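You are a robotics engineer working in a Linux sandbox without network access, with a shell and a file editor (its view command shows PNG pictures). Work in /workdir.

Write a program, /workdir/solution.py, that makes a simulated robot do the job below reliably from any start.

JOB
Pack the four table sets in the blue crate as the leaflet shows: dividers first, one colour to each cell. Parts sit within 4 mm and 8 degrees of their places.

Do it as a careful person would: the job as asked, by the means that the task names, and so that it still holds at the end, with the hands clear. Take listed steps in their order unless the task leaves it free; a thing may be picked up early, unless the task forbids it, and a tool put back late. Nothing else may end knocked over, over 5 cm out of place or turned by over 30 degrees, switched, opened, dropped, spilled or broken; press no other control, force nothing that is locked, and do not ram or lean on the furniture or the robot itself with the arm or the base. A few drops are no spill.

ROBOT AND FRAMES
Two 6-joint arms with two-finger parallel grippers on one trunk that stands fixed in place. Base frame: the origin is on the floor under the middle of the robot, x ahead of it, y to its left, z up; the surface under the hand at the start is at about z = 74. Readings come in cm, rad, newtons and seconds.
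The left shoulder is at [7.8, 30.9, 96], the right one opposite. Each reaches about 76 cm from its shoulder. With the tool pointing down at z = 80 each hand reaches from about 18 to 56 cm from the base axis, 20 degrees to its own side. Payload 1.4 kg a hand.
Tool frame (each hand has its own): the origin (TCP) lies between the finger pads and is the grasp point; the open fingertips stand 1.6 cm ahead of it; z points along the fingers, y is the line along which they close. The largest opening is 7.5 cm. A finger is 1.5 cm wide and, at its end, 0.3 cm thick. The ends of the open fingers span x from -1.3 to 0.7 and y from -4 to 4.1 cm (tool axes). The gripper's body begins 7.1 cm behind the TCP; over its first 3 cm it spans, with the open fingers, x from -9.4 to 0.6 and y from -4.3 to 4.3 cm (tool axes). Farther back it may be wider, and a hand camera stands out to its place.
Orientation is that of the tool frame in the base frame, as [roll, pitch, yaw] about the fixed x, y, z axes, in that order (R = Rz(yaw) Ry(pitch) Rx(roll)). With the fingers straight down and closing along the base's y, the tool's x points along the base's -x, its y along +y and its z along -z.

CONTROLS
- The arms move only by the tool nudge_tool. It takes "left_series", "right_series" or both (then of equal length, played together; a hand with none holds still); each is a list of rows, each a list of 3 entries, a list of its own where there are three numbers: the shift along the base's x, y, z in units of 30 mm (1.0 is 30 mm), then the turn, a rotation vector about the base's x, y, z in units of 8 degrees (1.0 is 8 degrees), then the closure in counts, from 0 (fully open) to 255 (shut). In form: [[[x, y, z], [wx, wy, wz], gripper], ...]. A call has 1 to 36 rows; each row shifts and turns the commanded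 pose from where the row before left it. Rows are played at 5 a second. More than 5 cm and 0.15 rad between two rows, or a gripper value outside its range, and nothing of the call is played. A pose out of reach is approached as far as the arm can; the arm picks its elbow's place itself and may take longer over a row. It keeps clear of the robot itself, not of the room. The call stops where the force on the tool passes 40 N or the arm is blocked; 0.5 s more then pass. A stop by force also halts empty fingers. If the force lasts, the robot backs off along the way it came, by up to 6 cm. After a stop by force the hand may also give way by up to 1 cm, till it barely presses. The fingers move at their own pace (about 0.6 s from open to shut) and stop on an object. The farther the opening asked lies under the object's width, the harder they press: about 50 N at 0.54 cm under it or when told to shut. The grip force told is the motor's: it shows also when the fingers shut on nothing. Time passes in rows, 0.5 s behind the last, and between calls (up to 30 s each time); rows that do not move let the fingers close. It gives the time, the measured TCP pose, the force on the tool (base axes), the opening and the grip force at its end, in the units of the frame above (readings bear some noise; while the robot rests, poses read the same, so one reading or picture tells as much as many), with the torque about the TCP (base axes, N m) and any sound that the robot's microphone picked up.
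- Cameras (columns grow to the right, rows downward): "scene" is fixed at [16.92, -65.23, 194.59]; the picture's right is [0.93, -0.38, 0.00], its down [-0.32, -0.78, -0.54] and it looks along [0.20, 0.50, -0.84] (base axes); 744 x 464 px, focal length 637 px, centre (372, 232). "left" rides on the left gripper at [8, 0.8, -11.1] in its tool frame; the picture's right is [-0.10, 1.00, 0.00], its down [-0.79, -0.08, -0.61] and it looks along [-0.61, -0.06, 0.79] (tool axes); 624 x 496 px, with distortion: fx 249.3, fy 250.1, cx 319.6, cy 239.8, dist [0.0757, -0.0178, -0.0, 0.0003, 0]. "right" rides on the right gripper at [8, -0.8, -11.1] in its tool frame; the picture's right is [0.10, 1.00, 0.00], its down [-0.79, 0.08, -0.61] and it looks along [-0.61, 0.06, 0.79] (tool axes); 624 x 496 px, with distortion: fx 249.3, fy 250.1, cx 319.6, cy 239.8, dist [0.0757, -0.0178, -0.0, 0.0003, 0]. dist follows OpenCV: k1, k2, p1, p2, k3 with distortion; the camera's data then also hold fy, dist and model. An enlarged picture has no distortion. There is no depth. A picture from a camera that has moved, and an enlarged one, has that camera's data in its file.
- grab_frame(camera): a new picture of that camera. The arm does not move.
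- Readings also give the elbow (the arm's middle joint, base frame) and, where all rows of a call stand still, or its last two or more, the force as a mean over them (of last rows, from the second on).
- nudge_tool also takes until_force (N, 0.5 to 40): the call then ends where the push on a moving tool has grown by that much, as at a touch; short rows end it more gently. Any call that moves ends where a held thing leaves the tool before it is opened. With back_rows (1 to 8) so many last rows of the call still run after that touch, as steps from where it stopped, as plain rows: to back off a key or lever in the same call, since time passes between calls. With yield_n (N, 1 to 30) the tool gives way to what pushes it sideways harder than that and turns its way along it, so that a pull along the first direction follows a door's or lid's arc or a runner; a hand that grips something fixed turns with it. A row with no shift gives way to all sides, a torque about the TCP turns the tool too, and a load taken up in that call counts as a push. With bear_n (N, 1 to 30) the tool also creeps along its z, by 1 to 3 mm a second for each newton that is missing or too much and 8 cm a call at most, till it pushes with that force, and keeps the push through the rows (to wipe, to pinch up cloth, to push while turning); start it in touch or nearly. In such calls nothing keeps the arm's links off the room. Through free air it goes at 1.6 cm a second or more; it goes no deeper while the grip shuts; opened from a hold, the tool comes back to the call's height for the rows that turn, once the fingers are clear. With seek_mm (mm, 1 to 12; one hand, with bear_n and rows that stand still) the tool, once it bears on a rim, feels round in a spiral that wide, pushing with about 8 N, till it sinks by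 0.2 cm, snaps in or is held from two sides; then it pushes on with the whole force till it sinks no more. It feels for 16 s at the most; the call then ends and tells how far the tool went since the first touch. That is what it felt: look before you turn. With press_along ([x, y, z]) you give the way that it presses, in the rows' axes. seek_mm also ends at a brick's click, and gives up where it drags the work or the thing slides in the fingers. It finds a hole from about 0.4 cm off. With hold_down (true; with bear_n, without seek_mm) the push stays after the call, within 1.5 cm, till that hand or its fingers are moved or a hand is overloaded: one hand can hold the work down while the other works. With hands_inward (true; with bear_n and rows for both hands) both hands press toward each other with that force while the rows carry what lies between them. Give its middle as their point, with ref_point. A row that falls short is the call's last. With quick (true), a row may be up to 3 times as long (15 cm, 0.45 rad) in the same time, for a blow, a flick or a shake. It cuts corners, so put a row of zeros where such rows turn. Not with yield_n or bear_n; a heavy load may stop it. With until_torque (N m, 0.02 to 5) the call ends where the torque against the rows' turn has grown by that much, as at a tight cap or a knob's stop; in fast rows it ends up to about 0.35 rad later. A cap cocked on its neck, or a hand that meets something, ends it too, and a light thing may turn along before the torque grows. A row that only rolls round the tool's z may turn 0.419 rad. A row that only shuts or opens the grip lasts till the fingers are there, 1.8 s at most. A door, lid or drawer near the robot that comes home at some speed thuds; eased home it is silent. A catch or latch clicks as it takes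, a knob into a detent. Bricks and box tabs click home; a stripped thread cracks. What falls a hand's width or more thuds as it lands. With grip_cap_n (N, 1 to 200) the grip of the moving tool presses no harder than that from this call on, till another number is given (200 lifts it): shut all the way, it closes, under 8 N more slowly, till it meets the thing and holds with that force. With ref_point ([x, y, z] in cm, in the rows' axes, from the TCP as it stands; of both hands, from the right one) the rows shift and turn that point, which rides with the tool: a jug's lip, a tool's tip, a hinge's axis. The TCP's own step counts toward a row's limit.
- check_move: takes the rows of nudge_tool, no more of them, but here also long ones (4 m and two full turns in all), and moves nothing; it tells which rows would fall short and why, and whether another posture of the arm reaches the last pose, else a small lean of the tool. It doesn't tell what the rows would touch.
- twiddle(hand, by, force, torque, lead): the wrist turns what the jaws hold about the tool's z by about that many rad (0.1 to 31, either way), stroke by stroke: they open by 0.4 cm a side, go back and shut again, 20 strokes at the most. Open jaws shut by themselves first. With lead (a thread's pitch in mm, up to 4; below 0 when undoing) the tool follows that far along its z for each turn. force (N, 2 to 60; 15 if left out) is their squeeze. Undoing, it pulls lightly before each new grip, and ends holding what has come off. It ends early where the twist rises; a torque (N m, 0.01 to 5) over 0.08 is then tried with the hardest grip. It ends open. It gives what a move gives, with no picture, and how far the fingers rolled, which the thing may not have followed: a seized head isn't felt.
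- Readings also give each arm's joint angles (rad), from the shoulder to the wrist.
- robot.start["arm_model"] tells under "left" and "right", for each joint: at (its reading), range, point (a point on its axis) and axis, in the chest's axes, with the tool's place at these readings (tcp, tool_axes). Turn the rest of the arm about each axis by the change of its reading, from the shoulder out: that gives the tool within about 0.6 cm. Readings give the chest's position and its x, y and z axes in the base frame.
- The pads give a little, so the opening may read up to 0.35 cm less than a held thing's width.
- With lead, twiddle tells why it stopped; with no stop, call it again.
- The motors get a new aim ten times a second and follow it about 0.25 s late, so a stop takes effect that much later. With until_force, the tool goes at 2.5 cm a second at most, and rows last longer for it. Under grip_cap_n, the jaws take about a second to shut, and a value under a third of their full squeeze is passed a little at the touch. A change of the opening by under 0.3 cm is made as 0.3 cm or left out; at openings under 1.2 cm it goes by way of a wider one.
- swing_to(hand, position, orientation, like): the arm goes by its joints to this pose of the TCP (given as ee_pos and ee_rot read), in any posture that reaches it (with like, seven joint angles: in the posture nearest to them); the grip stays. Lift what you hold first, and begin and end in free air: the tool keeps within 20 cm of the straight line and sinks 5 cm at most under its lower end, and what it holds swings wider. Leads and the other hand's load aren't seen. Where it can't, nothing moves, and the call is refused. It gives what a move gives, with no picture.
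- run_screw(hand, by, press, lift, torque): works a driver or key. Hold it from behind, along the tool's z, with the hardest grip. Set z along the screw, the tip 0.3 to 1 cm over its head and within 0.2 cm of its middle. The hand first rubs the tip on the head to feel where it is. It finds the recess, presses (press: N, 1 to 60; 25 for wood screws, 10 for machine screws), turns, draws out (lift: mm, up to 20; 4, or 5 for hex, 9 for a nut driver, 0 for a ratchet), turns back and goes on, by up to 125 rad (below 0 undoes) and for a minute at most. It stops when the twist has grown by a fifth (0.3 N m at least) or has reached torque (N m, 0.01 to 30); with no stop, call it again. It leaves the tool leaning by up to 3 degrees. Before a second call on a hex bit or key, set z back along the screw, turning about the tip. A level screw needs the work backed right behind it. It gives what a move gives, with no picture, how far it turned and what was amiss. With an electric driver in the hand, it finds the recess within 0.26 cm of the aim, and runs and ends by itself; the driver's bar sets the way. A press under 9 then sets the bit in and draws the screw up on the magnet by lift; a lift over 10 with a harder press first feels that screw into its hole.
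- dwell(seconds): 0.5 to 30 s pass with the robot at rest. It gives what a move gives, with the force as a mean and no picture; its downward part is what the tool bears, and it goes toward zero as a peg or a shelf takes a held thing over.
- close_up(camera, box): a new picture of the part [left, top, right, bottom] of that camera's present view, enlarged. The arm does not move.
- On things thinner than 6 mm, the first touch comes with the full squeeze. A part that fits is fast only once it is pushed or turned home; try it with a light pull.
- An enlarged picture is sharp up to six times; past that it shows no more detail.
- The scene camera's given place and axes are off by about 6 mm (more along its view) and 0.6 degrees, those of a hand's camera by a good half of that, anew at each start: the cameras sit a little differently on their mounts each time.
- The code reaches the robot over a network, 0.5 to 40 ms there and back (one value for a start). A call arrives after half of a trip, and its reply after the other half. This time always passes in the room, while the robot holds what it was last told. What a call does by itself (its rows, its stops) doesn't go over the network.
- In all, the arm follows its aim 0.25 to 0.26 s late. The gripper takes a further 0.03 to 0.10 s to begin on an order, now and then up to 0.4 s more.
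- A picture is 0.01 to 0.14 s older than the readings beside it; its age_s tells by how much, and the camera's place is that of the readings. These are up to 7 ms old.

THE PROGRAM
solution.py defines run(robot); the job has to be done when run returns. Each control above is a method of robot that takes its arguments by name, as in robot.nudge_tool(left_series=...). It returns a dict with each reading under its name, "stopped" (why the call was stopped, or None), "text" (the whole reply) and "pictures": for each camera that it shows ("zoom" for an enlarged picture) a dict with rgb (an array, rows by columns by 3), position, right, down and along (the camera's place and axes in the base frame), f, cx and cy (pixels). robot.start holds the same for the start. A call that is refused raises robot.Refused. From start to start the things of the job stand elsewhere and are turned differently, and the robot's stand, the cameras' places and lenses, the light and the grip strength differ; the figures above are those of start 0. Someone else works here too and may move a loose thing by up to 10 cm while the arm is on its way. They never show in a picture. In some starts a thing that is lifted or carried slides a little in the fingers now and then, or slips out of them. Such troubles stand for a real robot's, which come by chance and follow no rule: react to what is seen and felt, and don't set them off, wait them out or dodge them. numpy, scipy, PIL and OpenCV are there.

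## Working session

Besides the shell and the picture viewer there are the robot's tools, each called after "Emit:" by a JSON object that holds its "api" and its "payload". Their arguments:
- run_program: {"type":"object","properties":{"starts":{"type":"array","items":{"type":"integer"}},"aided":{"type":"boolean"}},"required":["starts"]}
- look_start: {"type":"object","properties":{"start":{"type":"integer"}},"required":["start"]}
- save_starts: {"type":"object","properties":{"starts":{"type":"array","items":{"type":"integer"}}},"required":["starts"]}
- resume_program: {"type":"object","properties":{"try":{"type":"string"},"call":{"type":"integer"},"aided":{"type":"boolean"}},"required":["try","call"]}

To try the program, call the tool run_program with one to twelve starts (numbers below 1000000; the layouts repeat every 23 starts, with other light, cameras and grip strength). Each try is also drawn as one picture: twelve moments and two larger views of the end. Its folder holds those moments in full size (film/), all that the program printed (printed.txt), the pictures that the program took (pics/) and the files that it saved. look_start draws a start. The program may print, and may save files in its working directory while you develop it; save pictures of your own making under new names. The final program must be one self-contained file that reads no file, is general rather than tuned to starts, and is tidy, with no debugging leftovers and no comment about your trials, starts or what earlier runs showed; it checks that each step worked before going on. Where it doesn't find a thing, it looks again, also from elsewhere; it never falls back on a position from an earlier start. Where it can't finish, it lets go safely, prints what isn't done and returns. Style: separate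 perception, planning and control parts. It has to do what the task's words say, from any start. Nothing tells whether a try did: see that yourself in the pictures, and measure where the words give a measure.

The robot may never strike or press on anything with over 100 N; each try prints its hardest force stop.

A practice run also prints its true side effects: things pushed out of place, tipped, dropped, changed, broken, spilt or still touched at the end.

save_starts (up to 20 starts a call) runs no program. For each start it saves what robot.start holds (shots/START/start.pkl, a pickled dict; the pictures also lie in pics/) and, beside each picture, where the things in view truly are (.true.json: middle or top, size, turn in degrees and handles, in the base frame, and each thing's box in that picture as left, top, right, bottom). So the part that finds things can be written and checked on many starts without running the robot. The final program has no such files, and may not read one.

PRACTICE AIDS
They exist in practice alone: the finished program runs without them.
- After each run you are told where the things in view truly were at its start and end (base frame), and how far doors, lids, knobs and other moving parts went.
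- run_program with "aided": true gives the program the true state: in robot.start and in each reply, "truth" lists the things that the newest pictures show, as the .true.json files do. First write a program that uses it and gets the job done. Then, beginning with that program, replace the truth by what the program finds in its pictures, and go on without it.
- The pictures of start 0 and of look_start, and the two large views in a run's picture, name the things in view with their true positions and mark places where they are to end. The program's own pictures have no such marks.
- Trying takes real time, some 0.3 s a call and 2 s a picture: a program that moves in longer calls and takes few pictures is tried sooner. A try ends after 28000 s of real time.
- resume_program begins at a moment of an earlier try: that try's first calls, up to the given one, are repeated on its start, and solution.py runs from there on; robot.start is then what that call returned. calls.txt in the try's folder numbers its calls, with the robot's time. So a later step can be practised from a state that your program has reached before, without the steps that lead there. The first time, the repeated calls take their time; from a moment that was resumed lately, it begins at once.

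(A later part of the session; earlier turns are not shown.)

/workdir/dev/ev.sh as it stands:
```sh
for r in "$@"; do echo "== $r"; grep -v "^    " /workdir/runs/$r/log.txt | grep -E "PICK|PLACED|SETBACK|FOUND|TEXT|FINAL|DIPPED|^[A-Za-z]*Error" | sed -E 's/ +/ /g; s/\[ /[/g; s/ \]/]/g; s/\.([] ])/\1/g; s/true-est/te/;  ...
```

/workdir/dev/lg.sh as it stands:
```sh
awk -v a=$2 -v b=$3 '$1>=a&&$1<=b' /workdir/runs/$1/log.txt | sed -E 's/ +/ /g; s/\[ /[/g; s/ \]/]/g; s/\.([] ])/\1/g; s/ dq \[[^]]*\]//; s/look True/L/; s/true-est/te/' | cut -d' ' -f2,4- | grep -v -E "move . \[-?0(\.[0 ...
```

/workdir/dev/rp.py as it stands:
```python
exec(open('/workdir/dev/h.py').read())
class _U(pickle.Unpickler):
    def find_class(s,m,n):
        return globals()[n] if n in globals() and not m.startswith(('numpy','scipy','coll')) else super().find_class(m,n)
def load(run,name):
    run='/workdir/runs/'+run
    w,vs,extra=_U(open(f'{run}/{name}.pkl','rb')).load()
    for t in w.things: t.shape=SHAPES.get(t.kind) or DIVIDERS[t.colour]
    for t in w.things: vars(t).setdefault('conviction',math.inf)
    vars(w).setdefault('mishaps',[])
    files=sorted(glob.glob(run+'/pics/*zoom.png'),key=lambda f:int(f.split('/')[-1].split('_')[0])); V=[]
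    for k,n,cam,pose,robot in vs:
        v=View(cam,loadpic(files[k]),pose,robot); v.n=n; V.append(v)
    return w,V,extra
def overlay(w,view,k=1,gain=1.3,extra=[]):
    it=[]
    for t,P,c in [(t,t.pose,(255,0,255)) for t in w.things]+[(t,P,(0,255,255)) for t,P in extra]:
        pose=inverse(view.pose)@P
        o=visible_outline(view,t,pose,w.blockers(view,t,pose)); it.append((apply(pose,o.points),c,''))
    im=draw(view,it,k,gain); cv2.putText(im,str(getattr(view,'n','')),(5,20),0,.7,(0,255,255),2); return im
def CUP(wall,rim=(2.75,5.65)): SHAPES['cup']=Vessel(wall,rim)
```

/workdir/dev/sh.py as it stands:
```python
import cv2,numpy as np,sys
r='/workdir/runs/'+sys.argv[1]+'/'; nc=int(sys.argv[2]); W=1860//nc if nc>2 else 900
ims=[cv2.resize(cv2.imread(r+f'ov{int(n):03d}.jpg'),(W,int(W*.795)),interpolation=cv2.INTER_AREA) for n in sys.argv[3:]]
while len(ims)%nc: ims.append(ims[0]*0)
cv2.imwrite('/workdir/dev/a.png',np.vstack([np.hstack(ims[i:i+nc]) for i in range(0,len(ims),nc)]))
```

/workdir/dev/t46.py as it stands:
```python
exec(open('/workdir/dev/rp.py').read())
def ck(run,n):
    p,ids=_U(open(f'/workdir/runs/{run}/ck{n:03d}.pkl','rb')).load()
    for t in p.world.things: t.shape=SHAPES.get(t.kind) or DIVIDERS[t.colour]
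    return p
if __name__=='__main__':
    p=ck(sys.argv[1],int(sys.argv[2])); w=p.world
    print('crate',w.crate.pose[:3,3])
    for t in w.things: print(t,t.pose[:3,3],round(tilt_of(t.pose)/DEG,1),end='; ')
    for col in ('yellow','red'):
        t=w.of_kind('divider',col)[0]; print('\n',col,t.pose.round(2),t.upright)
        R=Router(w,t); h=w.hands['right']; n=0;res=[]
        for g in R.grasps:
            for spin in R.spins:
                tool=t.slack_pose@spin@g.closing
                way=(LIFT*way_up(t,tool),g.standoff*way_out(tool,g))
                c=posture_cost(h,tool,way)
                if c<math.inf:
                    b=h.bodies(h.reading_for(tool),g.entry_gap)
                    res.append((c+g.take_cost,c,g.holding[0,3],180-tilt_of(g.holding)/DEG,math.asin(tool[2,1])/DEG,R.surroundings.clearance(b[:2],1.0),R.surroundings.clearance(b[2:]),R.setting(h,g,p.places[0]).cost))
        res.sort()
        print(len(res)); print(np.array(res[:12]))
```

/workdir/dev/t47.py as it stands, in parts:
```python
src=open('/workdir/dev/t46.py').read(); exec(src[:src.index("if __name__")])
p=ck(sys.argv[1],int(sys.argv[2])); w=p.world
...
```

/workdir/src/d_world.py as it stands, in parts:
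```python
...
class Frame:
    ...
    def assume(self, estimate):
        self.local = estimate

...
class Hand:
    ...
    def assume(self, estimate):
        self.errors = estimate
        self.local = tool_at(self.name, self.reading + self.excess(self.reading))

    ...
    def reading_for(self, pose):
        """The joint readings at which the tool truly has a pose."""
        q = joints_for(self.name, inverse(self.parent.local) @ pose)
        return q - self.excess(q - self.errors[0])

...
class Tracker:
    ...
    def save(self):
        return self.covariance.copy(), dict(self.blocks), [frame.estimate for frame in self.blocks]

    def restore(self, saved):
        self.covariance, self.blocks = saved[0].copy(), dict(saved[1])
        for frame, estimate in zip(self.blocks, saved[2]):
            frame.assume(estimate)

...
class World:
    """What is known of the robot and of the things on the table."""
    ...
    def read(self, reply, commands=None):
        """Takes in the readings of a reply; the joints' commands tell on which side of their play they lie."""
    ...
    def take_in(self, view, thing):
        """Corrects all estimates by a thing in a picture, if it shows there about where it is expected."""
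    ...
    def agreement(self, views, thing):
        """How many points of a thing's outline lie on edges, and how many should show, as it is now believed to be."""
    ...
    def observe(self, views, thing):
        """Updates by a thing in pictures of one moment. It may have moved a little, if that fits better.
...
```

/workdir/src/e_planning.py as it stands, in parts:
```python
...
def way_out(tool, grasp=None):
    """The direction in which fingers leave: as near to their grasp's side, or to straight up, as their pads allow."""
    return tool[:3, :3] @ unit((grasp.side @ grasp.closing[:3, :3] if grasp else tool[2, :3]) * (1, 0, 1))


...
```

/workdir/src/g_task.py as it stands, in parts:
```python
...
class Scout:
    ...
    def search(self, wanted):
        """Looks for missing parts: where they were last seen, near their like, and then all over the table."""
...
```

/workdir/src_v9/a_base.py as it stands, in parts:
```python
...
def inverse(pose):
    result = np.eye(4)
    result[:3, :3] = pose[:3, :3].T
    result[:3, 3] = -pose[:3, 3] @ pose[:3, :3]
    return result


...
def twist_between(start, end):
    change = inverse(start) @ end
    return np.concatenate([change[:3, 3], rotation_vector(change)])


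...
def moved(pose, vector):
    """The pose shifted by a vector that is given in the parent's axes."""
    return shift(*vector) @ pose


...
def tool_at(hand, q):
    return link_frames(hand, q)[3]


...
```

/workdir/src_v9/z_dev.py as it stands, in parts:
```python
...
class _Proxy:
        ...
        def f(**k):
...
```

```bash
cd /workdir && nproc && cat > dev/t51.py <<'E'
exec(open('/workdir/dev/rp.py').read())
from multiprocessing import Pool
rows=[x for x in pickle.load(open('/workdir/dev/spoons.pkl','rb')) if x[1]>'025']
_rel=Tracker.relation; K=[0]
def rel(s,o,f):
    pose,sp,m=_rel(s,o,f)
    if getattr(f,'kind','')=='spoon':
        ray=np.append(K[0]*(f.shape.middle-inverse(pose)[:3,3]),0*Z); sp=sp+np.outer(ray,ray)
    return pose,sp,m
Tracker.relation=rel
def one(x):
    try: w,V,(t,_)=load(x[1],'w%03d'%x[2])
    except Exception as e: return None
    w.observe(V,w.crate)
    for o,v in itertools.product(w.things,V):
        if o not in (t,w.crate): w.take_in(v,o)
    l0=t.local; b=w.tracker.save(); out=[]
    for k in (0,0.015,0.03):
        for rep in range(2):
            K[0]=k; w.tracker.restore(b); w.observe(V,t)
            a=[w.agreement([v],t) for v in V]
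            out.append([*(twist_between(l0,t.local)[:3]*10),*[m/max(n,1) if n else 1 for m,n in a]])
    K[0]=0
    return x,np.array(out)
if __name__=='__main__':
    R=[r for r in Pool(4).map(one,rows) if r]
    A=np.array([r[1] for r in R]); print(len(R))
    for i,k in enumerate((0,.015,.03)):
        B=A[:,2*i:2*i+2]; print(k,'z',np.percentile(B[...,2],[0,5,25,50,75,95,100]),'minq',np.percentile(B[...,3:].min(2),[0,2,5,25,50]),'meanq',B[...,3:].mean(),'rep',np.percentile(abs(B[:,0,:3]-B[:,1,:3]).max(1),[50,90,100]))
    for x,o in R:
        if np.ptp(o[:,:3],axis=0).max()>3: print(x[:4]); print(o.round(1)[:,:3].tolist(), o[:,3:].min(1).round(2))
E
time python3 dev/t51.py
```

```text
2
115
0 z [-8.52 -1.66 -0.24  0.76  1.35  2.26  3.43] minq [0.6  0.75 0.8  0.89 0.93] meanq 0.9462862864854459 rep [0.06 0.94 9.85]
0.015 z [-4.13 -1.73  0.02  0.85  1.51  2.3   3.86] minq [0.74 0.79 0.82 0.89 0.93] meanq 0.9463332704559309 rep [0.11 1.51 5.36]
0.03 z [-5.12 -2.12  0.14  0.86  1.55  2.68  4.88] minq [0.72 0.8  0.82 0.88 0.92] meanq 0.9430498390265722 rep [0.13 1.85 5.34]
(False, '025_start156', 599, 'gspo16')
[[-0.3, -0.5, 0.5], [-0.3, -0.4, 0.5], [-0.5, -0.6, 0.6], [-0.4, -0.6, 0.6], [-0.5, -0.6, 0.6], [-0.6, -1.4, 4.5]] [0.95 0.95 0.91 0.94 0.91 0.86]
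(False, '025_start159', 669, 'wspo9')
[[1.2, -3.7, 3.4], [1.2, -3.7, 3.4], [1.2, -2.7, -1.1], [1.1, -2.9, 3.8], [1.1, -2.8, 3.4], [1.1, -2.8, 3.6]] [0.94 0.95 0.83 0.95 0.94 0.93]
(False, '028_start187', 487, 'gspo15')
[[-0.1, -0.7, -0.4], [0.0, -0.7, -1.8], [-0.4, -1.9, 2.3], [-0.0, -0.7, -1.0], [0.3, -0.9, -0.2], [-0.2, -1.4, 1.2]] [0.86 0.89 0.76 0.89 0.93 0.73]
(False, '028_start187', 603, 'wspo14')
[[-0.3, -0.5, 1.4], [-0.3, -0.5, 1.4], [-0.1, 0.1, 0.4], [-0.1, -0.4, 1.5], [-0.3, -0.6, -2.4], [-0.0, -0.5, 1.4]] [0.89 0.9  0.92 0.89 0.92 0.81]
(False, '028_start189', 675, 'gspo13')
[[-1.1, -4.5, 1.5], [2.9, -3.8, -1.5], [-1.3, -4.4, -1.1], [-1.4, -4.3, -1.2], [-1.2, -4.1, -1.0], [-1.3, -4.7, -0.8]] [0.98 0.6  0.89 0.91 0.89 0.89]
(False, '028_start189', 707, 'wspo15')
[[-1.1, -5.8, 1.6], [-1.1, -5.8, 1.7], [-1.3, -6.1, -3.3], [-1.0, -5.6, 1.8], [-1.0, -5.4, 0.6], [-1.2, -6.1, -3.5]] [0.98 0.98 0.89 0.98 0.93 0.89]
(False, '028_start193', 460, 'wspo14')
[[0.4, 3.0, -1.0], [-0.5, 1.5, 2.8], [0.3, 2.5, 0.9], [0.3, 2.5, 0.8], [0.3, 2.4, 1.1], [0.1, 2.4, -1.9]] [0.89 0.8  0.8  0.8  0.81 0.87]
(False, '028_start193', 520, 'gspo16')
[[3.4, 7.3, -0.6], [3.4, 7.2, -0.7], [0.6, 4.2, 0.1], [0.6, 4.1, 0.1], [0.6, 4.2, 0.3], [0.6, 4.3, 0.3]] [0.87 0.89 0.96 0.95 0.96 0.96]
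(False, '028_start199', 620, 'gspo13')
[[-0.8, -4.3, 2.0], [-0.8, -4.3, 2.0], [-1.0, -5.1, -1.1], [-0.9, -4.3, 2.6], [-0.9, -4.4, 1.6], [-0.9, -4.4, 1.6]] [0.94 0.94 0.91 0.96 0.94 0.94]
(False, '028_start201', 605, 'wspo15')
[[-1.3, 0.3, -0.3], [-1.0, -0.6, 1.4], [-1.8, -0.4, -3.9], [-1.1, 0.1, 1.4], [-1.7, -0.1, -2.8], [-1.2, 0.4, 1.4]] [0.91 0.95 0.8  0.93 0.83 0.95]
(False, '028_start201', 644, 'gspo12')
[[-0.3, -4.7, 2.4], [-0.3, -4.7, 2.4], [-0.0, -3.5, 1.8], [0.1, -2.5, -0.1], [0.4, -1.4, -2.1], [-0.1, -3.9, 2.0]] [0.84 0.82 0.8  0.82 0.81 0.81]
(False, '028_start203', 591, 'gspo13')
[[-0.8, -1.4, 1.9], [-0.3, 1.7, -7.9], [-0.8, -1.4, 1.9], [-0.8, -2.3, -1.7], [-0.3, -0.2, -2.9], [-0.7, -0.8, 1.7]] [0.9  0.8  0.9  0.86 0.88 0.9 ]
(False, '029_start190', 689, 'gspo15')
[[-0.4, 5.0, -4.3], [-0.4, 4.8, -3.3], [0.9, 3.4, -1.3], [-0.2, 5.1, -4.1], [0.8, 4.4, -4.3], [0.7, 3.9, -5.1]] [0.81 0.86 0.93 0.87 0.83 0.8 ]
(False, '029_start196', 598, 'wspo14')
[[-0.3, -2.0, 0.6], [-0.3, -2.0, 0.6], [-0.5, -1.6, -2.9], [-0.5, -1.6, -2.9], [-0.6, -2.0, -3.8], [-0.7, -1.8, -4.0]] [0.94 0.94 0.87 0.87 0.89 0.87]
(False, '029_start197', 862, 'gspo12')
[[0.9, -1.6, -1.6], [0.9, -1.4, -2.2], [0.9, -1.5, -2.0], [0.9, -1.5, -2.0], [0.9, -1.9, -0.5], [0.2, -3.4, 4.9]] [0.91 0.89 0.89 0.89 0.86 0.94]
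(False, '029_start210', 511, 'gspo15')
[[-0.1, 2.6, 0.2], [-0.1, 2.6, 0.2], [-0.2, 2.7, -1.0], [-0.2, 2.7, -1.0], [0.6, 3.7, -3.9], [0.6, 3.7, -3.9]] [0.87 0.89 0.92 0.89 0.83 0.83]
(False, '030_start212', 617, 'gspo9')
[[-1.4, -1.3, -3.0], [-1.3, -1.3, -2.6], [-1.1, -0.3, -2.1], [-1.2, -0.1, -2.4], [-1.1, -0.0, 1.3], [-1.0, -0.0, 0.8]] [0.87 0.92 0.88 0.9  0.95 0.96]
(True, '030_start214', 682, 'gspo13')
[[-1.1, -4.0, 0.6], [2.4, -3.8, -8.5], [-1.4, -3.5, 1.1], [-1.4, -3.5, 1.1], [-1.6, -3.5, 1.4], [-1.7, -3.6, 1.4]] [0.89 0.61 0.86 0.86 0.88 0.91]
real	1m1.774s
user	1m59.514s
sys	0m0.758s
```

```bash
cd /workdir && python3 - <<'E'
s=open('dev/t51.py').read()
s=s.replace("_rel=Tracker","""import inspect,textwrap
_src=open('/workdir/src/d_world.py').read(); _a=_src.index('    def observe('); _b=_src.index('    def miscoloured')
exec(textwrap.dedent(_src[_a:_b]).replace('0.85 * shown','TH[0] * shown')); World.observe=observe; TH=[.85]
VAR=[(0,.96),(.008,.85),(.008,.96),(.015,.96)]
_rel=Tracker""")
s=s.replace("for k in (0,0.015,0.03):","for k,TH[0] in VAR:").replace("enumerate((0,.015,.03))","enumerate(VAR)").replace("    K[0]=0\n","    K[0]=0; TH[0]=.85\n").replace(".max()>3",".max()>4")
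open('dev/t51.py','w').write(s)
E
time python3 dev/t51.py
```

```text
115
(0, 0.96) z [-11.04  -1.67  -0.08   0.68   1.35   2.38   4.34] minq [0.58 0.67 0.79 0.89 0.93] meanq 0.9457755061064124 rep [ 0.06  0.95 11.34]
(0.008, 0.85) z [-5.36 -2.29 -0.23  0.81  1.49  2.23  3.71] minq [0.45 0.75 0.81 0.89 0.93] meanq 0.9450847107654718 rep [0.07 1.29 6.77]
(0.008, 0.96) z [-6.56 -1.36  0.07  0.87  1.43  2.28  4.01] minq [0.64 0.77 0.82 0.89 0.94] meanq 0.9508563305925269 rep [ 0.08  1.31 10.95]
(0.015, 0.96) z [-3.66 -1.51  0.28  0.92  1.51  2.55  4.5 ] minq [0.76 0.82 0.85 0.89 0.94] meanq 0.9521005302632738 rep [0.1  1.23 6.38]
(True, '025_start145', 506, 'gspo15')
[[-7.2, -5.2, 0.3], [-7.2, -5.1, 0.2], [-4.4, -2.4, -3.9], [-6.3, -4.9, 0.7], [-7.1, -5.1, 0.1], [-7.1, -5.2, 0.1], [-7.0, -5.1, 0.1], [-6.3, -4.9, 0.7]] [0.91 0.91 0.83 0.95 0.93 0.93 0.91 0.95]
(False, '028_start187', 547, 'wspo13')
[[0.8, 0.7, -11.0], [0.3, 0.3, 0.3], [1.1, 1.0, 0.1], [0.4, 0.4, 0.4], [0.5, 0.4, 0.5], [0.9, 0.8, 0.3], [0.8, 0.5, 0.7], [0.8, 0.5, 0.7]] [0.78 0.78 0.92 0.8  0.79 0.92 0.91 0.89]
(False, '028_start189', 675, 'gspo13')
[[2.6, -3.8, -1.3], [3.1, -3.8, -1.7], [-1.2, -5.4, -0.1], [-1.4, -4.9, -0.8], [-1.2, -5.4, -0.1], [-1.0, -3.1, -0.0], [-1.1, -3.4, -0.9], [-1.2, -3.7, -0.2]] [0.58 0.64 0.92 0.89 0.92 0.92 0.89 0.9 ]
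(False, '028_start189', 707, 'wspo15')
[[-1.0, -5.8, 1.5], [-1.4, -4.1, 0.5], [-1.0, -6.9, -3.5], [-1.0, -6.9, -3.4], [-1.0, -5.2, 0.8], [-1.0, -5.6, 1.7], [-1.0, -5.7, 1.9], [-1.2, -6.4, 1.4]] [0.98 0.91 0.89 0.89 0.94 0.98 0.98 0.98]
(False, '028_start193', 520, 'gspo16')
[[-0.4, 4.9, -1.0], [0.9, 6.8, -2.1], [3.6, 8.2, -0.6], [0.5, 4.0, -0.2], [0.5, 4.0, -0.2], [0.5, 4.0, -0.2], [3.6, 8.0, -0.8], [0.6, 4.1, -0.0]] [0.77 0.87 0.88 0.95 0.95 0.95 0.87 0.96]
(False, '028_start206', 604, 'wspo5')
[[-1.6, -1.9, 0.6], [-1.6, -1.9, 0.6], [-1.8, 0.1, -0.3], [-2.0, -0.4, -3.9], [-1.7, -0.8, 0.9], [-1.7, -1.8, 1.0], [-1.7, -0.9, 1.0], [-1.7, -0.9, 1.0]] [0.85 0.85 0.76 0.69 0.89 0.87 0.89 0.89]
(False, '029_start190', 761, 'wspo12')
[[1.1, 1.9, 2.7], [0.9, 1.9, 2.5], [-5.0, 5.2, -4.0], [1.2, 1.8, 2.7], [1.0, 1.9, 0.6], [1.2, 1.8, 3.1], [1.2, 1.7, 2.8], [0.7, 1.9, 0.8]] [0.94 0.94 0.45 0.94 0.9  0.94 0.94 0.94]
(False, '029_start197', 862, 'gspo12')
[[1.6, -0.5, -4.2], [0.9, -1.4, -2.2], [0.9, -1.5, -2.2], [0.9, -1.4, -2.1], [5.8, 7.5, -6.6], [0.2, -3.5, 4.0], [0.2, -3.5, 4.5], [0.9, -1.6, -1.9]] [0.73 0.89 0.89 0.89 0.64 0.94 0.94 0.89]
(False, '029_start210', 511, 'gspo15')
[[-0.3, 0.9, 3.0], [-0.1, 2.6, 0.2], [-0.3, 1.0, 2.5], [-0.1, 2.7, -1.3], [-0.1, 2.7, -1.4], [-0.1, 2.7, -1.3], [-0.2, 2.7, -1.0], [-0.2, 2.7, -1.0]] [0.76 0.89 0.78 0.9  0.9  0.9  0.92 0.92]
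(True, '030_start212', 585, 'gspo15')
[[1.2, -0.5, 0.6], [5.9, 3.0, 1.0], [0.5, -0.8, 1.1], [0.4, -0.8, 1.1], [0.4, -0.8, 1.2], [0.4, -0.8, 1.2], [0.2, -0.8, 1.5], [0.2, -0.8, 1.5]] [0.92 0.62 0.98 0.98 0.98 0.98 0.98 0.98]
(True, '030_start214', 682, 'gspo13')
[[2.4, -3.7, -8.6], [2.4, -3.8, -8.5], [-1.1, -3.5, 0.5], [-1.1, -3.8, 0.9], [0.4, -3.3, -4.2], [-1.1, -3.5, 0.5], [-1.1, -3.6, 0.6], [-1.4, -3.5, 1.1]] [0.59 0.6  0.88 0.89 0.82 0.86 0.88 0.86]
(True, '030_start218', 635, 'gspo5')
[[-0.9, 1.7, -0.9], [-0.1, 1.8, 0.2], [0.2, 2.1, -5.4], [0.2, 2.1, -5.4], [-0.1, 1.9, 0.2], [0.1, 2.1, -5.2], [-0.3, 1.8, 0.9], [-0.3, 1.9, 0.4]] [0.87 0.91 0.82 0.82 0.87 0.8  0.9  0.84]
real	2m0.478s
user	3m45.451s
sys	0m0.732s
```

```bash
cd /workdir && grep -n "relation(" src/*.py | cut -c1-140; cat > dev/t52.py <<'E'
import glob,re,numpy as np
out={}
for r in sorted(glob.glob('/workdir/runs/02[3-9]*')+glob.glob('/workdir/runs/03*')):
    L=open(r+'/log.txt').read().split('\n')
    for i,l in enumerate(L):
        m=re.search(r'(PLACED|PICK) .(...)',l)
        if m:
            k=next((x for x in (L[i-1::-1] if m[1]=='PLACED' else L[i+1:]) if ' look ' in x and re.search('[lr]:',x)),None)
            if not k: continue
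            a=np.array(re.findall(r',(\d+)/(\d+)',k),float).reshape(-1,2).sum(0)
            out.setdefault((m[1],m[2]),[]).append((round(a[0]/max(a[1],1),2),r.split('_start')[-1],k.split()[0]))
for k,v in out.items():
    v.sort(); print(k,len(v),np.percentile([x[0] for x in v],[5,25,50]),*['%.2f@%s:%s'%x for x in v if .5<x[0]<.72])
E
python3 dev/t52.py; sh dev/ev.sh 030_start214 | tail -9 | cut -c1-200; sh dev/ev.sh 030_start220 | grep -n "" | sed -n '13,16p;33,60p' | cut -c1-190
```

```text
src/d_world.py:213:    def relation(self, origin, frame):
src/d_world.py:222:            pose, spread, matrix = self.relation(camera, thing)
src/d_world.py:357:        expected, spread, _ = self.tracker.relation(self.cameras[view.camera], jaws)
src/d_world.py:384:        expected, spread, _ = self.tracker.relation(self.cameras[view.camera], thing)
('PICK', 'div') 102 [0.5805 0.83   0.92  ] 0.53@145:87 0.57@227:116 0.58@189:170 0.59@149:194 0.59@212:108 0.59@96:99 0.60@106:120 0.62@145:49 0.62@216:99 0.63@200:125 0.64@106:97 0.64@149:129 0.64@159:49 0.65@62:38 0.68@218:52 0.69@62:55
('PLACED', 'div') 63 [0.801 0.94  0.97 ] 0.58@196:172 0.68@225:141
('PICK', 'dis') 193 [0.73 0.99 1.  ] 0.65@200:230 0.69@227:203 0.70@218:309 0.71@216:495
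('PLACED', 'dis') 140 [0.83   0.9375 0.99  ] 0.61@216:468
('PICK', 'bow') 147 [0.933 0.98  1.   ]
('PLACED', 'bow') 138 [0.7785 0.9525 0.99  ] 0.68@210:340 0.71@62:313
('PICK', 'cup') 164 [0.75 0.89 0.96] 0.61@227:855 0.68@201:493 0.71@197:585 0.71@218:458
('PLACED', 'cup') 154 [0.7495 0.87   0.92  ] 0.60@184:441 0.62@218:454 0.66@225:756 0.67@201:491 0.69@206:452
('PICK', 'spo') 153 [0.74 0.86 0.92] 0.53@214:718 0.59@214:704 0.71@149:657
('PLACED', 'spo') 144 [0.8015 0.8575 0.89  ] 0.54@214:700 0.71@159:621
700 PICK gspo13 l c0.0 off0.3 tilt6 lean3 elbow1.82 | 709 SETBACK the fingers missed the green spoon
714 PICK gspo13 l c0.0 off0.3 tilt33 lean3 elbow2.34 | 721 SETBACK the green spoon is not where it was
732 FOUND 19 {}
733 PICK gspo18 l c2.0 off-1.0 tilt95 lean0 elbow1.82 | 764 PLACED gspo18 [-2.2 -2.1 0.7] tilt92.2 misfit1.76 stag [0 0] 
765 PICK gspo18 l c2.4 off-0.8 tilt61 lean0 elbow1.03 | 770 SETBACK the left hand has met something
775 PICK gspo18 l c3.1 off-0.8 tilt64 lean0 elbow0.91 | 788 SETBACK the left hand has met something
793 PICK gspo18 l c3.9 off-0.8 tilt61 lean0 elbow1.02 | 798 SETBACK the left hand has met something
803 PICK gspo18 l c3.7 off-0.8 tilt64 lean-0 elbow0.97 | 814 SETBACK the left hand has met something
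820 FINAL ydiv:0.16/1 rdiv:0.20/1 gdis:0.48/2 wdis:0.54/1 wdis:0.16/2 gdis:0.18/2 gbow:0.78/1 wbow:0.54/1 wbow:0.28/1 gbow:0.20/1 gcup:0.72/2 wcup:0.16/1 wcup:0.28/1 gcup:0.35/1 gspo:99.00/0 wspo:87.6
13:385 PICK wbow9 l c0.0 off-0.7 tilt15 lean-14 elbow1.16 | 396 SETBACK the left hand has met something
14:401 PICK gbow7 l c0.0 off0.7 tilt15 lean14 elbow1.54 | 431 PLACED gbow7 [-0.2 0.8 0] tilt0.1 misfit0.21 stag [-2.3 2.3] 
15:432 PICK wbow9 l c0.0 off0.7 tilt15 lean14 elbow1.17 | 467 PLACED wbow9 [0.7 -0.6 0] tilt0.1 misfit0.23 stag [-0.4 1.1] 
16:468 PICK gbow11 l c0.0 off-0.7 tilt15 lean-14 elbow1.30 | 490 PLACED gbow11 [-1.1 1.3 -0.1] tilt0.2 misfit0.42 stag [-1 0.4] 
33:837 PICK wdis4 l c3.8 off0.5 tilt38 lean7 elbow1.72 | 848 TEXT stopped in row 10 (left hand): the held thing left the tool; the commanded pose is now the measured one ['stopped in row 10 
34:848 SETBACK stopped in row 10 (left hand): the held thing left the tool; the commanded pose is now the measured one
35:862 FOUND 19 {}
36:863 PICK wdis19 l c1.3 off0.5 tilt45 lean28 elbow1.06 | 875 SETBACK the left hand has met something
37:880 SETBACK the left hand has met something
38:885 SETBACK the left hand has met something
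39:890 SETBACK the left hand has met something
40:895 SETBACK the left hand has met something
41:900 SETBACK the left hand has met something
42:906 SETBACK the left hand has met something
43:911 SETBACK the left hand has met something
44:916 TEXT stopped in row 8 (left hand): the held thing left the tool; the commanded pose is now the measured one ['heard: thud', 'stopped in row 8 (left hand): the held thing left the tool
45:916 SETBACK stopped in row 8 (left hand): the held thing left the tool; the commanded pose is now the measured one
```

```bash
cd /workdir && sh dev/lg.sh 030_start214 765 790 150; echo; sh dev/lg.sh 030_start220 385 400 150; echo; sh dev/lg.sh 030_start220 837 849 150; sh dev/lg.sh 030_start220 862 886 150;  python3 dev/sh.py 030_start214 2 768 779; cp dev/a.png dev/b.png; ls runs/030_start220 | grep -E "ov(38|39|84|86|87)" | tr '\n' ' '
```

```text
765 move r [-17.66 -22.74 -4.75] miss [-0.2 0.1 0.4] F [2 -3 3] 7.5
765 PICK gspo18 left cost 2.4 [34 -10.37 74.71] off -0.8 tilt 61 lean 0 elbow 1.03
766 look None s:0/0,0/0 | d [0 0 0 0 -0 -0] 
768 move l [5.54 4.76 -1.98] miss [0.8 -0.6 3.2] F [10 -8 -1] 2.79
769 L l:0/0,72/77 | d [3.1 2.3 -10.4 0.1 0.6 -4] 
770 move l [-1.95 -1.59 -3.86] miss [2.2 4.5 7] F [0 4 6] 2.79
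770 SETBACK the left hand has met something
773 move l [0.07 0.04 6.51] miss [2.3 1.1 1.6] F [-1 1 -3] 2.79
775 PICK gspo18 left cost 3.1 [33.06 -10.89 74.44] off -0.8 tilt 64 lean 0 elbow 0.91
776 L s:0/0,26/33 | d [1.1 -1.2 -2.4 0.7 0.1 1.1] 
778 move l [0.43 1.13 -4.19] miss [2.3 -0.5 -0.1] F [-12 6 2] 2.79
779 L l:0/0,61/61 | d [-8.8 -0.5 15.1 0.7 -1.7 5.9] 
780 move l [-0.96 -0.8 -2.76] miss [-0.7 2.3 3.9] F [2 2 5] 2.79
782 L l:0/0,58/58 s:0/0,31/31 | d [0.5 0.4 -0.9 -0.1 0.1 -2.8] 
783 move l [0.18 -0.95 0.55] miss [2.3 -1 -0.5] F [3 -2 2] 2.79
787 move l [-0.48 0.32 -1.36] miss [2.6 -1.9 8] F [-9 7 6] 2.79
788 move l [-0.29 0.19 -0.81] miss [2.4 -1.8 7.8] F [-10 7 7] 2.79
788 SETBACK the left hand has met something

385 move r [-5.77 -14.85 11.86] miss [0 0.8 -1] F [0 1 -3] 7.45
385 PICK wbow9 left cost 0.0 [46.78 -11.74 74.38] off -0.7 tilt 15 lean -14 elbow 1.16
387 move l [-4.48 -33.45 -0.75] miss [-0.6 -0.5 -1] F [-8 9 0] 1.87
388 L l:14/14,63/63 | d [-0.7 0 -0 -0 -0 0] 
389 move l [0.64 -0.6 -3.48] miss [0.2 -0.6 -0.3] F [-8 8 2] 1.87
390 L l:27/28,58/59 | d [0.3 -0.1 0 -0 -0 0] 
394 move l [-0.11 0.1 -0.47] miss [1.2 -0.3 3.9] F [-2 2 2] 1.87
395 move l [-0.09 0.09 -0.39] miss [-1.9 0.8 -5.1] F [-8 8 2] 1.87
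396 move l [0.1 -0.09 0.41] miss [3 -2 11.3] F [2 -3 -3] 1.87
396 SETBACK the left hand has met something
399 move l [-1.19 1.32 6.23] miss [0.7 0.2 4.2] F [6 -6 -2] 1.87

837 move r [24.69 44.23 -3.89] miss [0.4 -1.3 3] F [1 -1 3] 7.51
837 PICK wdis4 left cost 3.8 [51.22 15.41 74.43] off 0.5 tilt 38 lean 7 elbow 1.72
839 move l [17.33 -48.73 -2.93] miss [1.7 -1 2.8] F [-5 3 2] 1.89
840 L l:37/48,63/70 | d [0.1 -0 -0 -0 -0 0] 
841 move l [0.06 0.25 -4.05] miss [0.9 -0.3 1] F [-4 0 3] 1.89
842 L l:27/29,44/51 | d [0.3 -0.3 0 -0 0 0] 
845 move l [-0.23 0.11 -0.57] miss [0.8 -1.5 2.2] F [-2 1 4] 1.89
846 move l [-0.09 0.04 -0.23] miss [1.7 -0.4 1] F [-2 1 4] 1.87
847 grip 0 -> 0.72 49.9
848 TEXT stopped in row 10 (left hand): the held thing left the tool; the commanded pose is now the measured one ['stopped in row 10 (left hand): the 
848 SETBACK stopped in row 10 (left hand): the held thing left the tool; the commanded pose is now the measured one
862 look None s:131/135
862 FOUND 19 wdis19 [49.9 14 74.8] MISSING {}
863 move r [15.73 31.22 2.11] miss [-0.3 -0.7 -0.1] F [-5 1 -3] 7.51
863 PICK wdis19 left cost 1.3 [49.92 13.95 74.76] off 0.5 tilt 45 lean 28 elbow 1.06
865 move l [11.48 -5.81 -18.62] miss [3.9 -1.9 -2.3] F [-11 10 1] 1.94
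866 L l:55/57,43/45 | d [-0.3 0 -0.2 -1.4 -0.3 0] 
867 move l [-0.72 1.82 -2.96] miss [1.6 -1.8 4.7] F [9 -8 -2] 1.94
868 L l:47/55,32/34 | d [-0.2 -0.1 0 0.1 -0.2 -0] 
871 move l [-0.21 0.15 -0.65] miss [1.1 -2 3.5] F [-4 3 3] 1.96
872 move l [-0.15 0.11 -0.46] miss [0.5 -1.4 1.2] F [-2 3 4] 1.96
873 grip 0 -> 1.66 49.9
874 move l [0.04 0.06 6.5] miss [0.5 -17.8 -48.1] F [-1 1 -16] 1.19
874 PUT wdis19 [6.47 -6.47 0.4] cost 0.9 elbow 2.02
875 move l [-2.44 5.55 6.29] miss [-63.7 -1.4 -45.4] F [-13 -1 -6] 1.39
875 SETBACK the left hand has met something
878 move l [0.05 0.04 6.51] miss [-24 -5 -24.4] F [-3 -2 -15] 0.81
879 PUT wdis19 [6.47 -6.47 0.4] cost 0.9 elbow 2.02
880 move l [9.35 1.13 0.83] miss [-52.5 -10.1 -38.5] F [-6 -5 -2] 1.24
880 SETBACK the left hand has met something
883 move l [0.05 0.04 6.51] miss [-25.1 -0.3 -25.3] F [-3 -2 -14] 0.67
884 PUT wdis19 [6.47 -6.47 0.4] cost 0.9 elbow 2.02
885 move l [9.23 1.66 0.55] miss [-44.6 -9.8 -33.4] F [-3 -5 -3] 1.31
885 SETBACK the left hand has met something
ov383.jpg ov384.jpg ov388.jpg ov390.jpg ov840.jpg ov842.jpg ov861.jpg ov862.jpg ov866.jpg ov868.jpg [ WARN:0@0.006] global loadsave.cpp:275 findDecoder imread_('/workdir/runs/030_start214/ov768.jpg'): can't open/read file: check file path/integrity
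Traceback (most recent call last):
  File "/workdir/dev/sh.py", line 3, in <module>
    ims=[cv2.resize(cv2.imread(r+f'ov{int(n):03d}.jpg'),(W,int(W*.795)),interpolation=cv2.INTER_AREA) for n in sys.argv[3:]]
         ~~~~~~~~~~^^^^^^^^^^^^^^^^^^^^^^^^^^^^^^^^^^^^^^^^^^^^^^^^^^^^^^^^^^^^^^^^^^^^^^^^^^^^^^^^^^
cv2.error: OpenCV(4.12.0) /io/opencv/modules/imgproc/src/resize.cpp:4208: error: (-215:Assertion failed) !ssize.empty() in function 'resize'
```

```bash
cd /workdir && ls runs/030_start214 | grep -E "ov(76|77|78|79|80)" | tr '\n' ' '; python3 dev/sh.py 030_start214 3 763 764 769 776 779 781; grep -h -B9 "grip 0 ->" runs/030*/log.txt runs/029*/log.txt runs/028*/log.txt >/dev/null; python3 - <<'E'
import glob,re,numpy as np
out={}
for r in sorted(glob.glob('/workdir/runs/02[3-9]*')+glob.glob('/workdir/runs/03*')):
    L=open(r+'/log.txt').read().split('\n'); key=None
    for i,l in enumerate(L):
        m=re.search(r'PICK .(...).*tilt (\S+) lean (\S+)',l)
        if m: key=m[1]+(' up' if m[1]=='dis' and abs(int(m[3]))<25 else '')
        if 'grip 0 ->' in l and key:
            g=float(l.split('->')[1].split()[0]); z=[float(re.search(r'miss \[(.*?)\]',x)[1].split()[2]) for x in L[i+1:i+3] if 'miss [' in x]
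            out.setdefault(key+' edge'*(key=='spo' and g>2.5),[]).append((g,min(z+[0]))); key=None
for k,v in out.items():
    v=np.array(v); print(k,len(v),np.sort(v[:,0])[[0,1,len(v)//2,-4,-3,-2,-1]],'sag',np.sort(v[:,1])[:4])
E
```

```text
ov763.jpg ov764.jpg ov766.jpg ov769.jpg ov776.jpg ov779.jpg ov781.jpg ov782.jpg ov794.jpg ov797.jpg ov804.jpg ov807.jpg ov809.jpg div 97 [0.19 0.19 0.21 0.3  0.3  0.31 0.98] sag [-13.8 -12.9  -5.2  -4.7]
dis 125 [0.2  0.2  0.38 0.45 0.46 0.46 1.66] sag [-48.1  -8.7  -7.9  -6.9]
bow 143 [0.25 0.26 0.47 0.55 0.55 0.58 0.58] sag [-8.  -6.  -5.9 -5.1]
cup 161 [5.46 5.46 5.61 5.68 5.68 5.68 5.7 ] sag [-6.9 -4.9 -4.5 -4.2]
spo 113 [0.   0.86 0.92 0.94 0.94 0.94 1.08] sag [-5.6 -3.1 -3.  -2.7]
spo edge 33 [3.52 3.52 3.56 3.6  3.61 3.61 3.63] sag [-3.9 -2.4 -2.1 -1.5]
dis up 22 [0.23 0.34 0.65 0.74 0.76 0.77 0.9 ] sag [-5.3 -4.7 -4.5 -4.4]
```

View /workdir/dev/a.png

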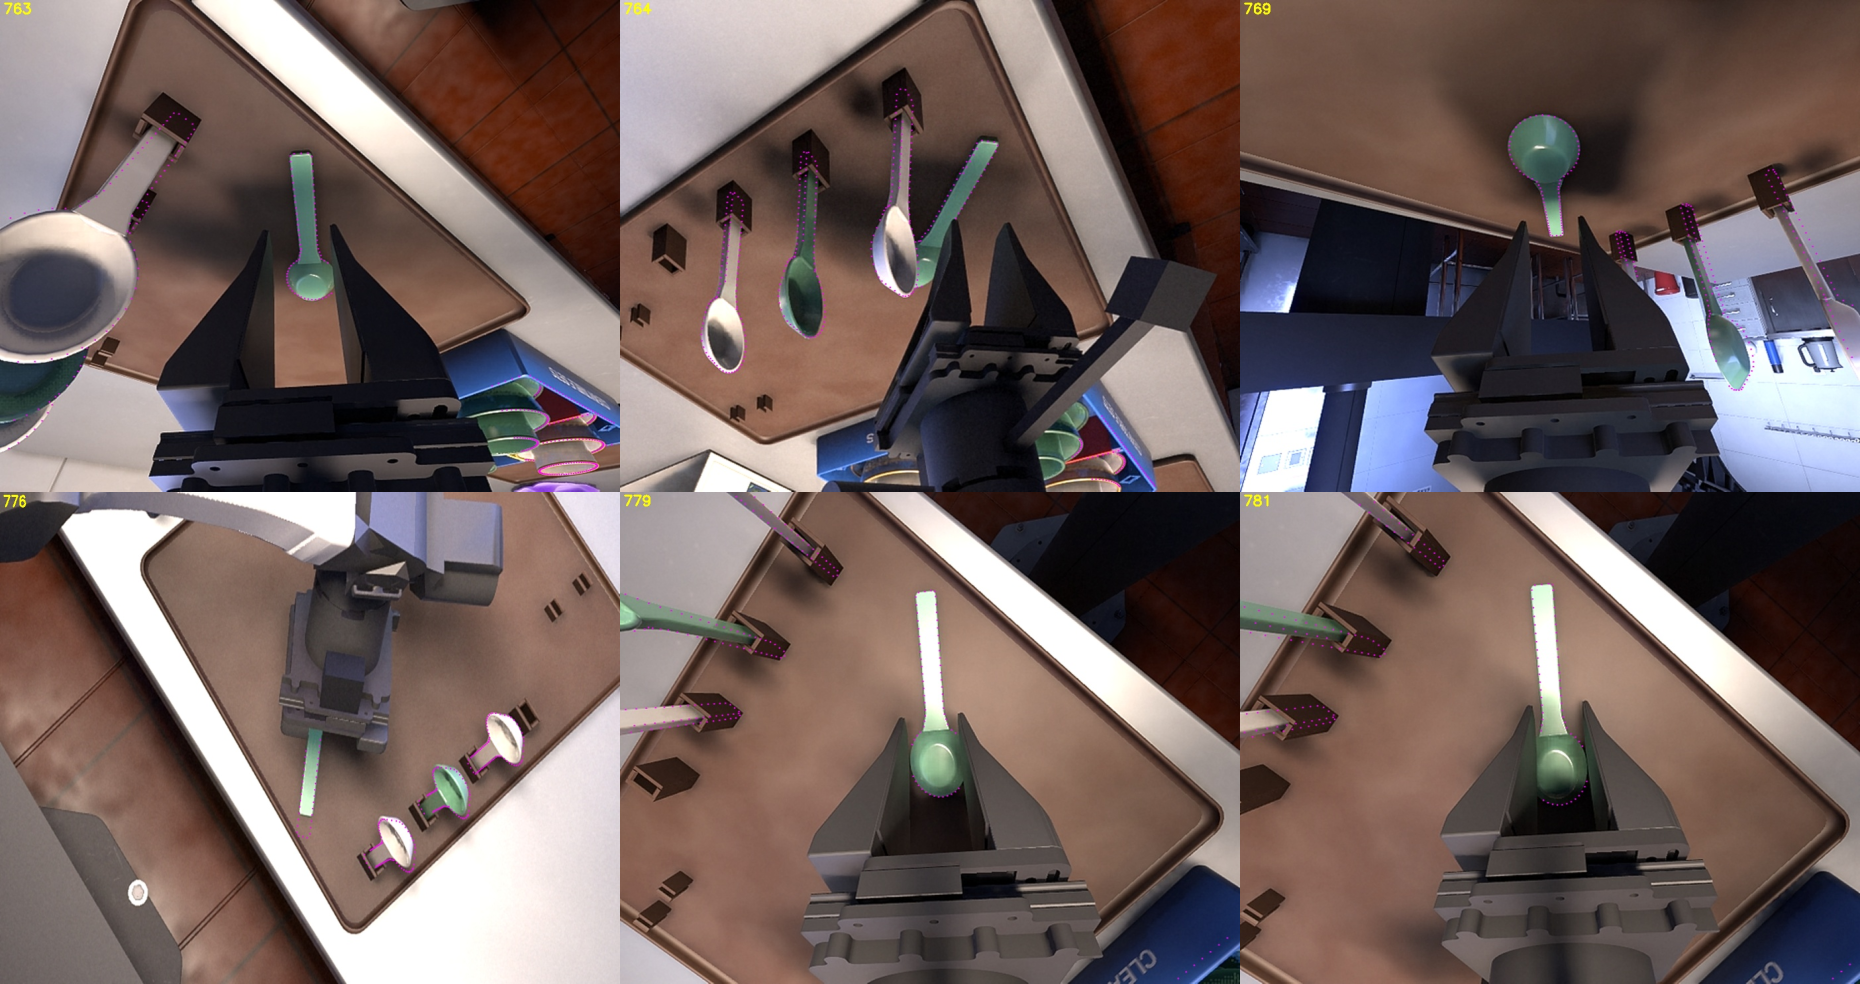

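```bash
cd /workdir && sh dev/lg.sh 030_start216 186 207 130; echo; sh dev/lg.sh 030_start216 460 481 130; grep -E "^ *(47[0-7])\b" runs/030_start216/calls.txt | cut -c1-260
```

```text
186 L l:88/90,64/67 | d [0.3 0 -0 0.1 -0 -0] 
187 move l [2.01 0.29 -3.06] miss [-9.5 1.4 -2] F [-10 2 8] 1.93
188 L l:103/110,52/52 | d [-0.9 -2 5.4 -6.9 9.3 -0] 
189 move l [2 -0.38 1.43] miss [-16.5 3.8 -11.5] F [-2 0 4] 1.96
189 SETBACK the left hand has met something
192 move l [-3.49 -0.03 5.54] miss [-0.6 -0.1 -1.1] F [6 -2 -3] 1.91
193 PICK gdis18 left cost 1.0 [50.45 18.68 74.93] off 0.5 tilt 38 lean 11 elbow 1.01
195 move l [13.59 -5.41 -0.56] miss [0.4 0.5 -0.7] F [-13 6 -1] 1.91
196 L l:59/60,66/67 | d [-2 1.2 -5.2 6 -9.2 -0.1] 
197 TEXT stopped in row 15 (left hand): the force on the tool passed its limit at 40 N (the readings are from after the stop); the
197 SETBACK stopped in row 15 (left hand): the force on the tool passed its limit at 40 N (the readings are from after the stop); 
200 TEXT stopped in row 6 (left hand): the force on the tool passed its limit at 40 N (the readings are from after the stop); the 
200 SETBACK stopped in row 6 (left hand): the force on the tool passed its limit at 40 N (the readings are from after the stop); t
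203 TEXT stopped in row 4 (left hand): the force on the tool passed its limit at 40 N (the readings are from after the stop); the 
203 SETBACK stopped in row 4 (left hand): the force on the tool passed its limit at 40 N (the readings are from after the stop); t
206 TEXT stopped in row 5 (left hand): the force on the tool passed its limit at 40 N (the readings are from after the stop); the 
206 SETBACK stopped in row 5 (left hand): the force on the tool passed its limit at 40 N (the readings are from after the stop); t
207 move r [6.64 -14.73 -1.42] miss [-0.8 -0.8 0.1] F [-4 3 -2] 7.5
207 PICK wdis7 left cost 0.2 [34.99 49.1 74.38] off 0.5 tilt 33 lean 33 elbow 1.56

463 move l [-0.32 0.14 -0.93] miss [0.5 -2.6 3.1] F [-2 2 4] 0.48
464 move l [-0.15 0.07 -0.44] miss [1.6 -0.4 3.3] F [-4 2 4] 0.48
465 grip 2.3 -> 2.28 0.2
466 move l [-1.12 -0.88 4.49] miss [-1.3 0.3 0.3] F [0 2 -4] 2.28
468 L l:51/72,66/72 r:68/112,7/47 | d [-5.3 0.9 0 0 0.2 -0] 
468 PLACED gdis18 [2.9 -4.5 0] tilt 0.2 misfit 1.33 stag [0 0] 
469 move r [-18.44 -6.18 -0.63] miss [-0.8 -0.2 0.3] F [8 0 2] 7.5
469 PICK gdis18 left cost 2.4 [51.86 17.89 74.42] off 0.5 tilt 38 lean 33 elbow 1.12
471 move l [4.06 -3.97 -4.32] miss [2.5 1.8 24.7] F [-11 8 7] 1.84
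471 SETBACK the left hand has met something
474 TEXT stopped in row 16 (left hand): the force on the tool passed its limit at 40 N (the readings are from after the stop); the
474 SETBACK stopped in row 16 (left hand): the force on the tool passed its limit at 40 N (the readings are from after the stop); 
477 TEXT stopped in row 8 (left hand): the force on the tool passed its limit at 40 N (the readings are from after the stop); the 
477 SETBACK stopped in row 8 (left hand): the force on the tool passed its limit at 40 N (the readings are from after the stop); t
480 TEXT stopped in row 6 (left hand): the force on the tool passed its limit at 40 N (the readings are from after the stop); the 
480 SETBACK stopped in row 6 (left hand): the force on the tool passed its limit at 40 N (the readings are from after the stop); t
481 move r [-6.91 -1.79 1.65] miss [0.4 0.3 -0.5] F [5 0 4] 7.5
481 PICK gdis18 left cost 2.4 [51.86 17.89 74.42] off 0.5 tilt 38 lean 33 elbow 1.12
470 763.4 s swing_to
471 768.0 s nudge_tool
472 769.5 s dwell
473 770.3 s swing_to
474 774.5 s nudge_tool
475 776.0 s dwell
476 776.8 s swing_to
477 778.8 s nudge_tool
```

```bash
cd /workdir && cat > dev/t53.py <<'E'
src=open('/workdir/dev/t46.py').read(); exec(src[:src.index("if __name__")])
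_,EV=pickle.load(open('/workdir/runs/030_start216/events.pkl','rb'))
for e in EV:
    if e[1] in (192,195,466,471,483,484) or 205<e[1]<210: print(e[1],e[2],'from',e[3],'goal',e[4],'got',e[6],tool_at(e[2],e[3])[:3,3],tool_at(e[2],e[6])[:3,3])
p=ck('030_start216',468); h=p.world.hands['left']
h.reading=[e for e in EV if e[1]==471][0][6]; h.assume(h.errors)
for z in np.linspace(0,6.5,8): print(h.reading_for(moved(h.pose,z*way_out(h.pose))))
E
python3 dev/t53.py; python3 dev/sh.py 030_start216 3 186 188 196 467 468 484
```

```text
192 left from [ 0.44  0.46  2.37 -0.28  1.71 -1.1 ] goal [ 0.5   0.17  2.45 -0.07  1.74 -1.05] got [ 0.5   0.18  2.45 -0.07  1.74 -1.05] [43.33 19.04 77.67] [39.78 19.   83.1 ]
195 left from [ 0.5   0.18  2.45 -0.07  1.73 -1.05] goal [0.41 1.04 0.88 1.17 2.05 1.29] got [0.41 1.04 0.88 1.16 2.05 1.29] [39.77 19.03 83.05] [53.4  13.67 82.42]
207 right from [ 0.32 -0.28  2.3   0.66  0.69 -1.13] goal [-0.21 -0.19  2.25  0.67  0.75 -1.  ] got [-0.22 -0.2   2.25  0.68  0.75 -1.  ] [ 28.5  -11.71  96.49] [ 35.07 -26.52  95.08]
209 left from [0.39 1.37 0.48 1.29 2.13 1.18] goal [-0.24  0.84  1.45  1.04  2.09  0.7 ] got [-0.24  0.84  1.45  1.04  2.09  0.7 ] [55.54 15.16 76.57] [40.01 44.17 79.85]
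466 left from [ 0.42  0.56  1.91  0.15  1.66 -0.37] goal [ 0.45  0.45  1.88  0.3   1.67 -0.34] got [ 0.45  0.45  1.88  0.31  1.67 -0.34] [47.59 14.66 80.03] [46.34 13.81 84.55]
471 left from [ 0.45  0.45  1.87  0.31  1.67 -0.34] goal [0.59 1.08 0.96 1.   2.21 0.54] got [0.6  1.04 0.96 1.03 2.26 0.52] [46.44 13.8  84.58] [50.75 10.01 82.73]
483 left from [0.7  1.41 0.51 1.25 2.39 0.61] goal [0.59 1.08 0.96 1.   2.21 0.54] got [0.59 1.08 0.94 0.97 2.23 0.52] [50.28  6.61 77.01] [52.1   9.63 81.31]
[0.6  1.04 0.96 1.03 2.26 0.52]
[0.61 1.05 0.91 1.08 2.26 0.54]
[0.62 1.07 0.85 1.13 2.26 0.55]
[0.63 1.08 0.78 1.19 2.26 0.56]
[0.64 1.11 0.7  1.25 2.26 0.57]
[0.65 1.14 0.61 1.32 2.26 0.58]
[0.65 1.19 0.47 1.4  2.26 0.59]
[0.66 1.3  0.22 1.55 2.26 0.6 ]
```

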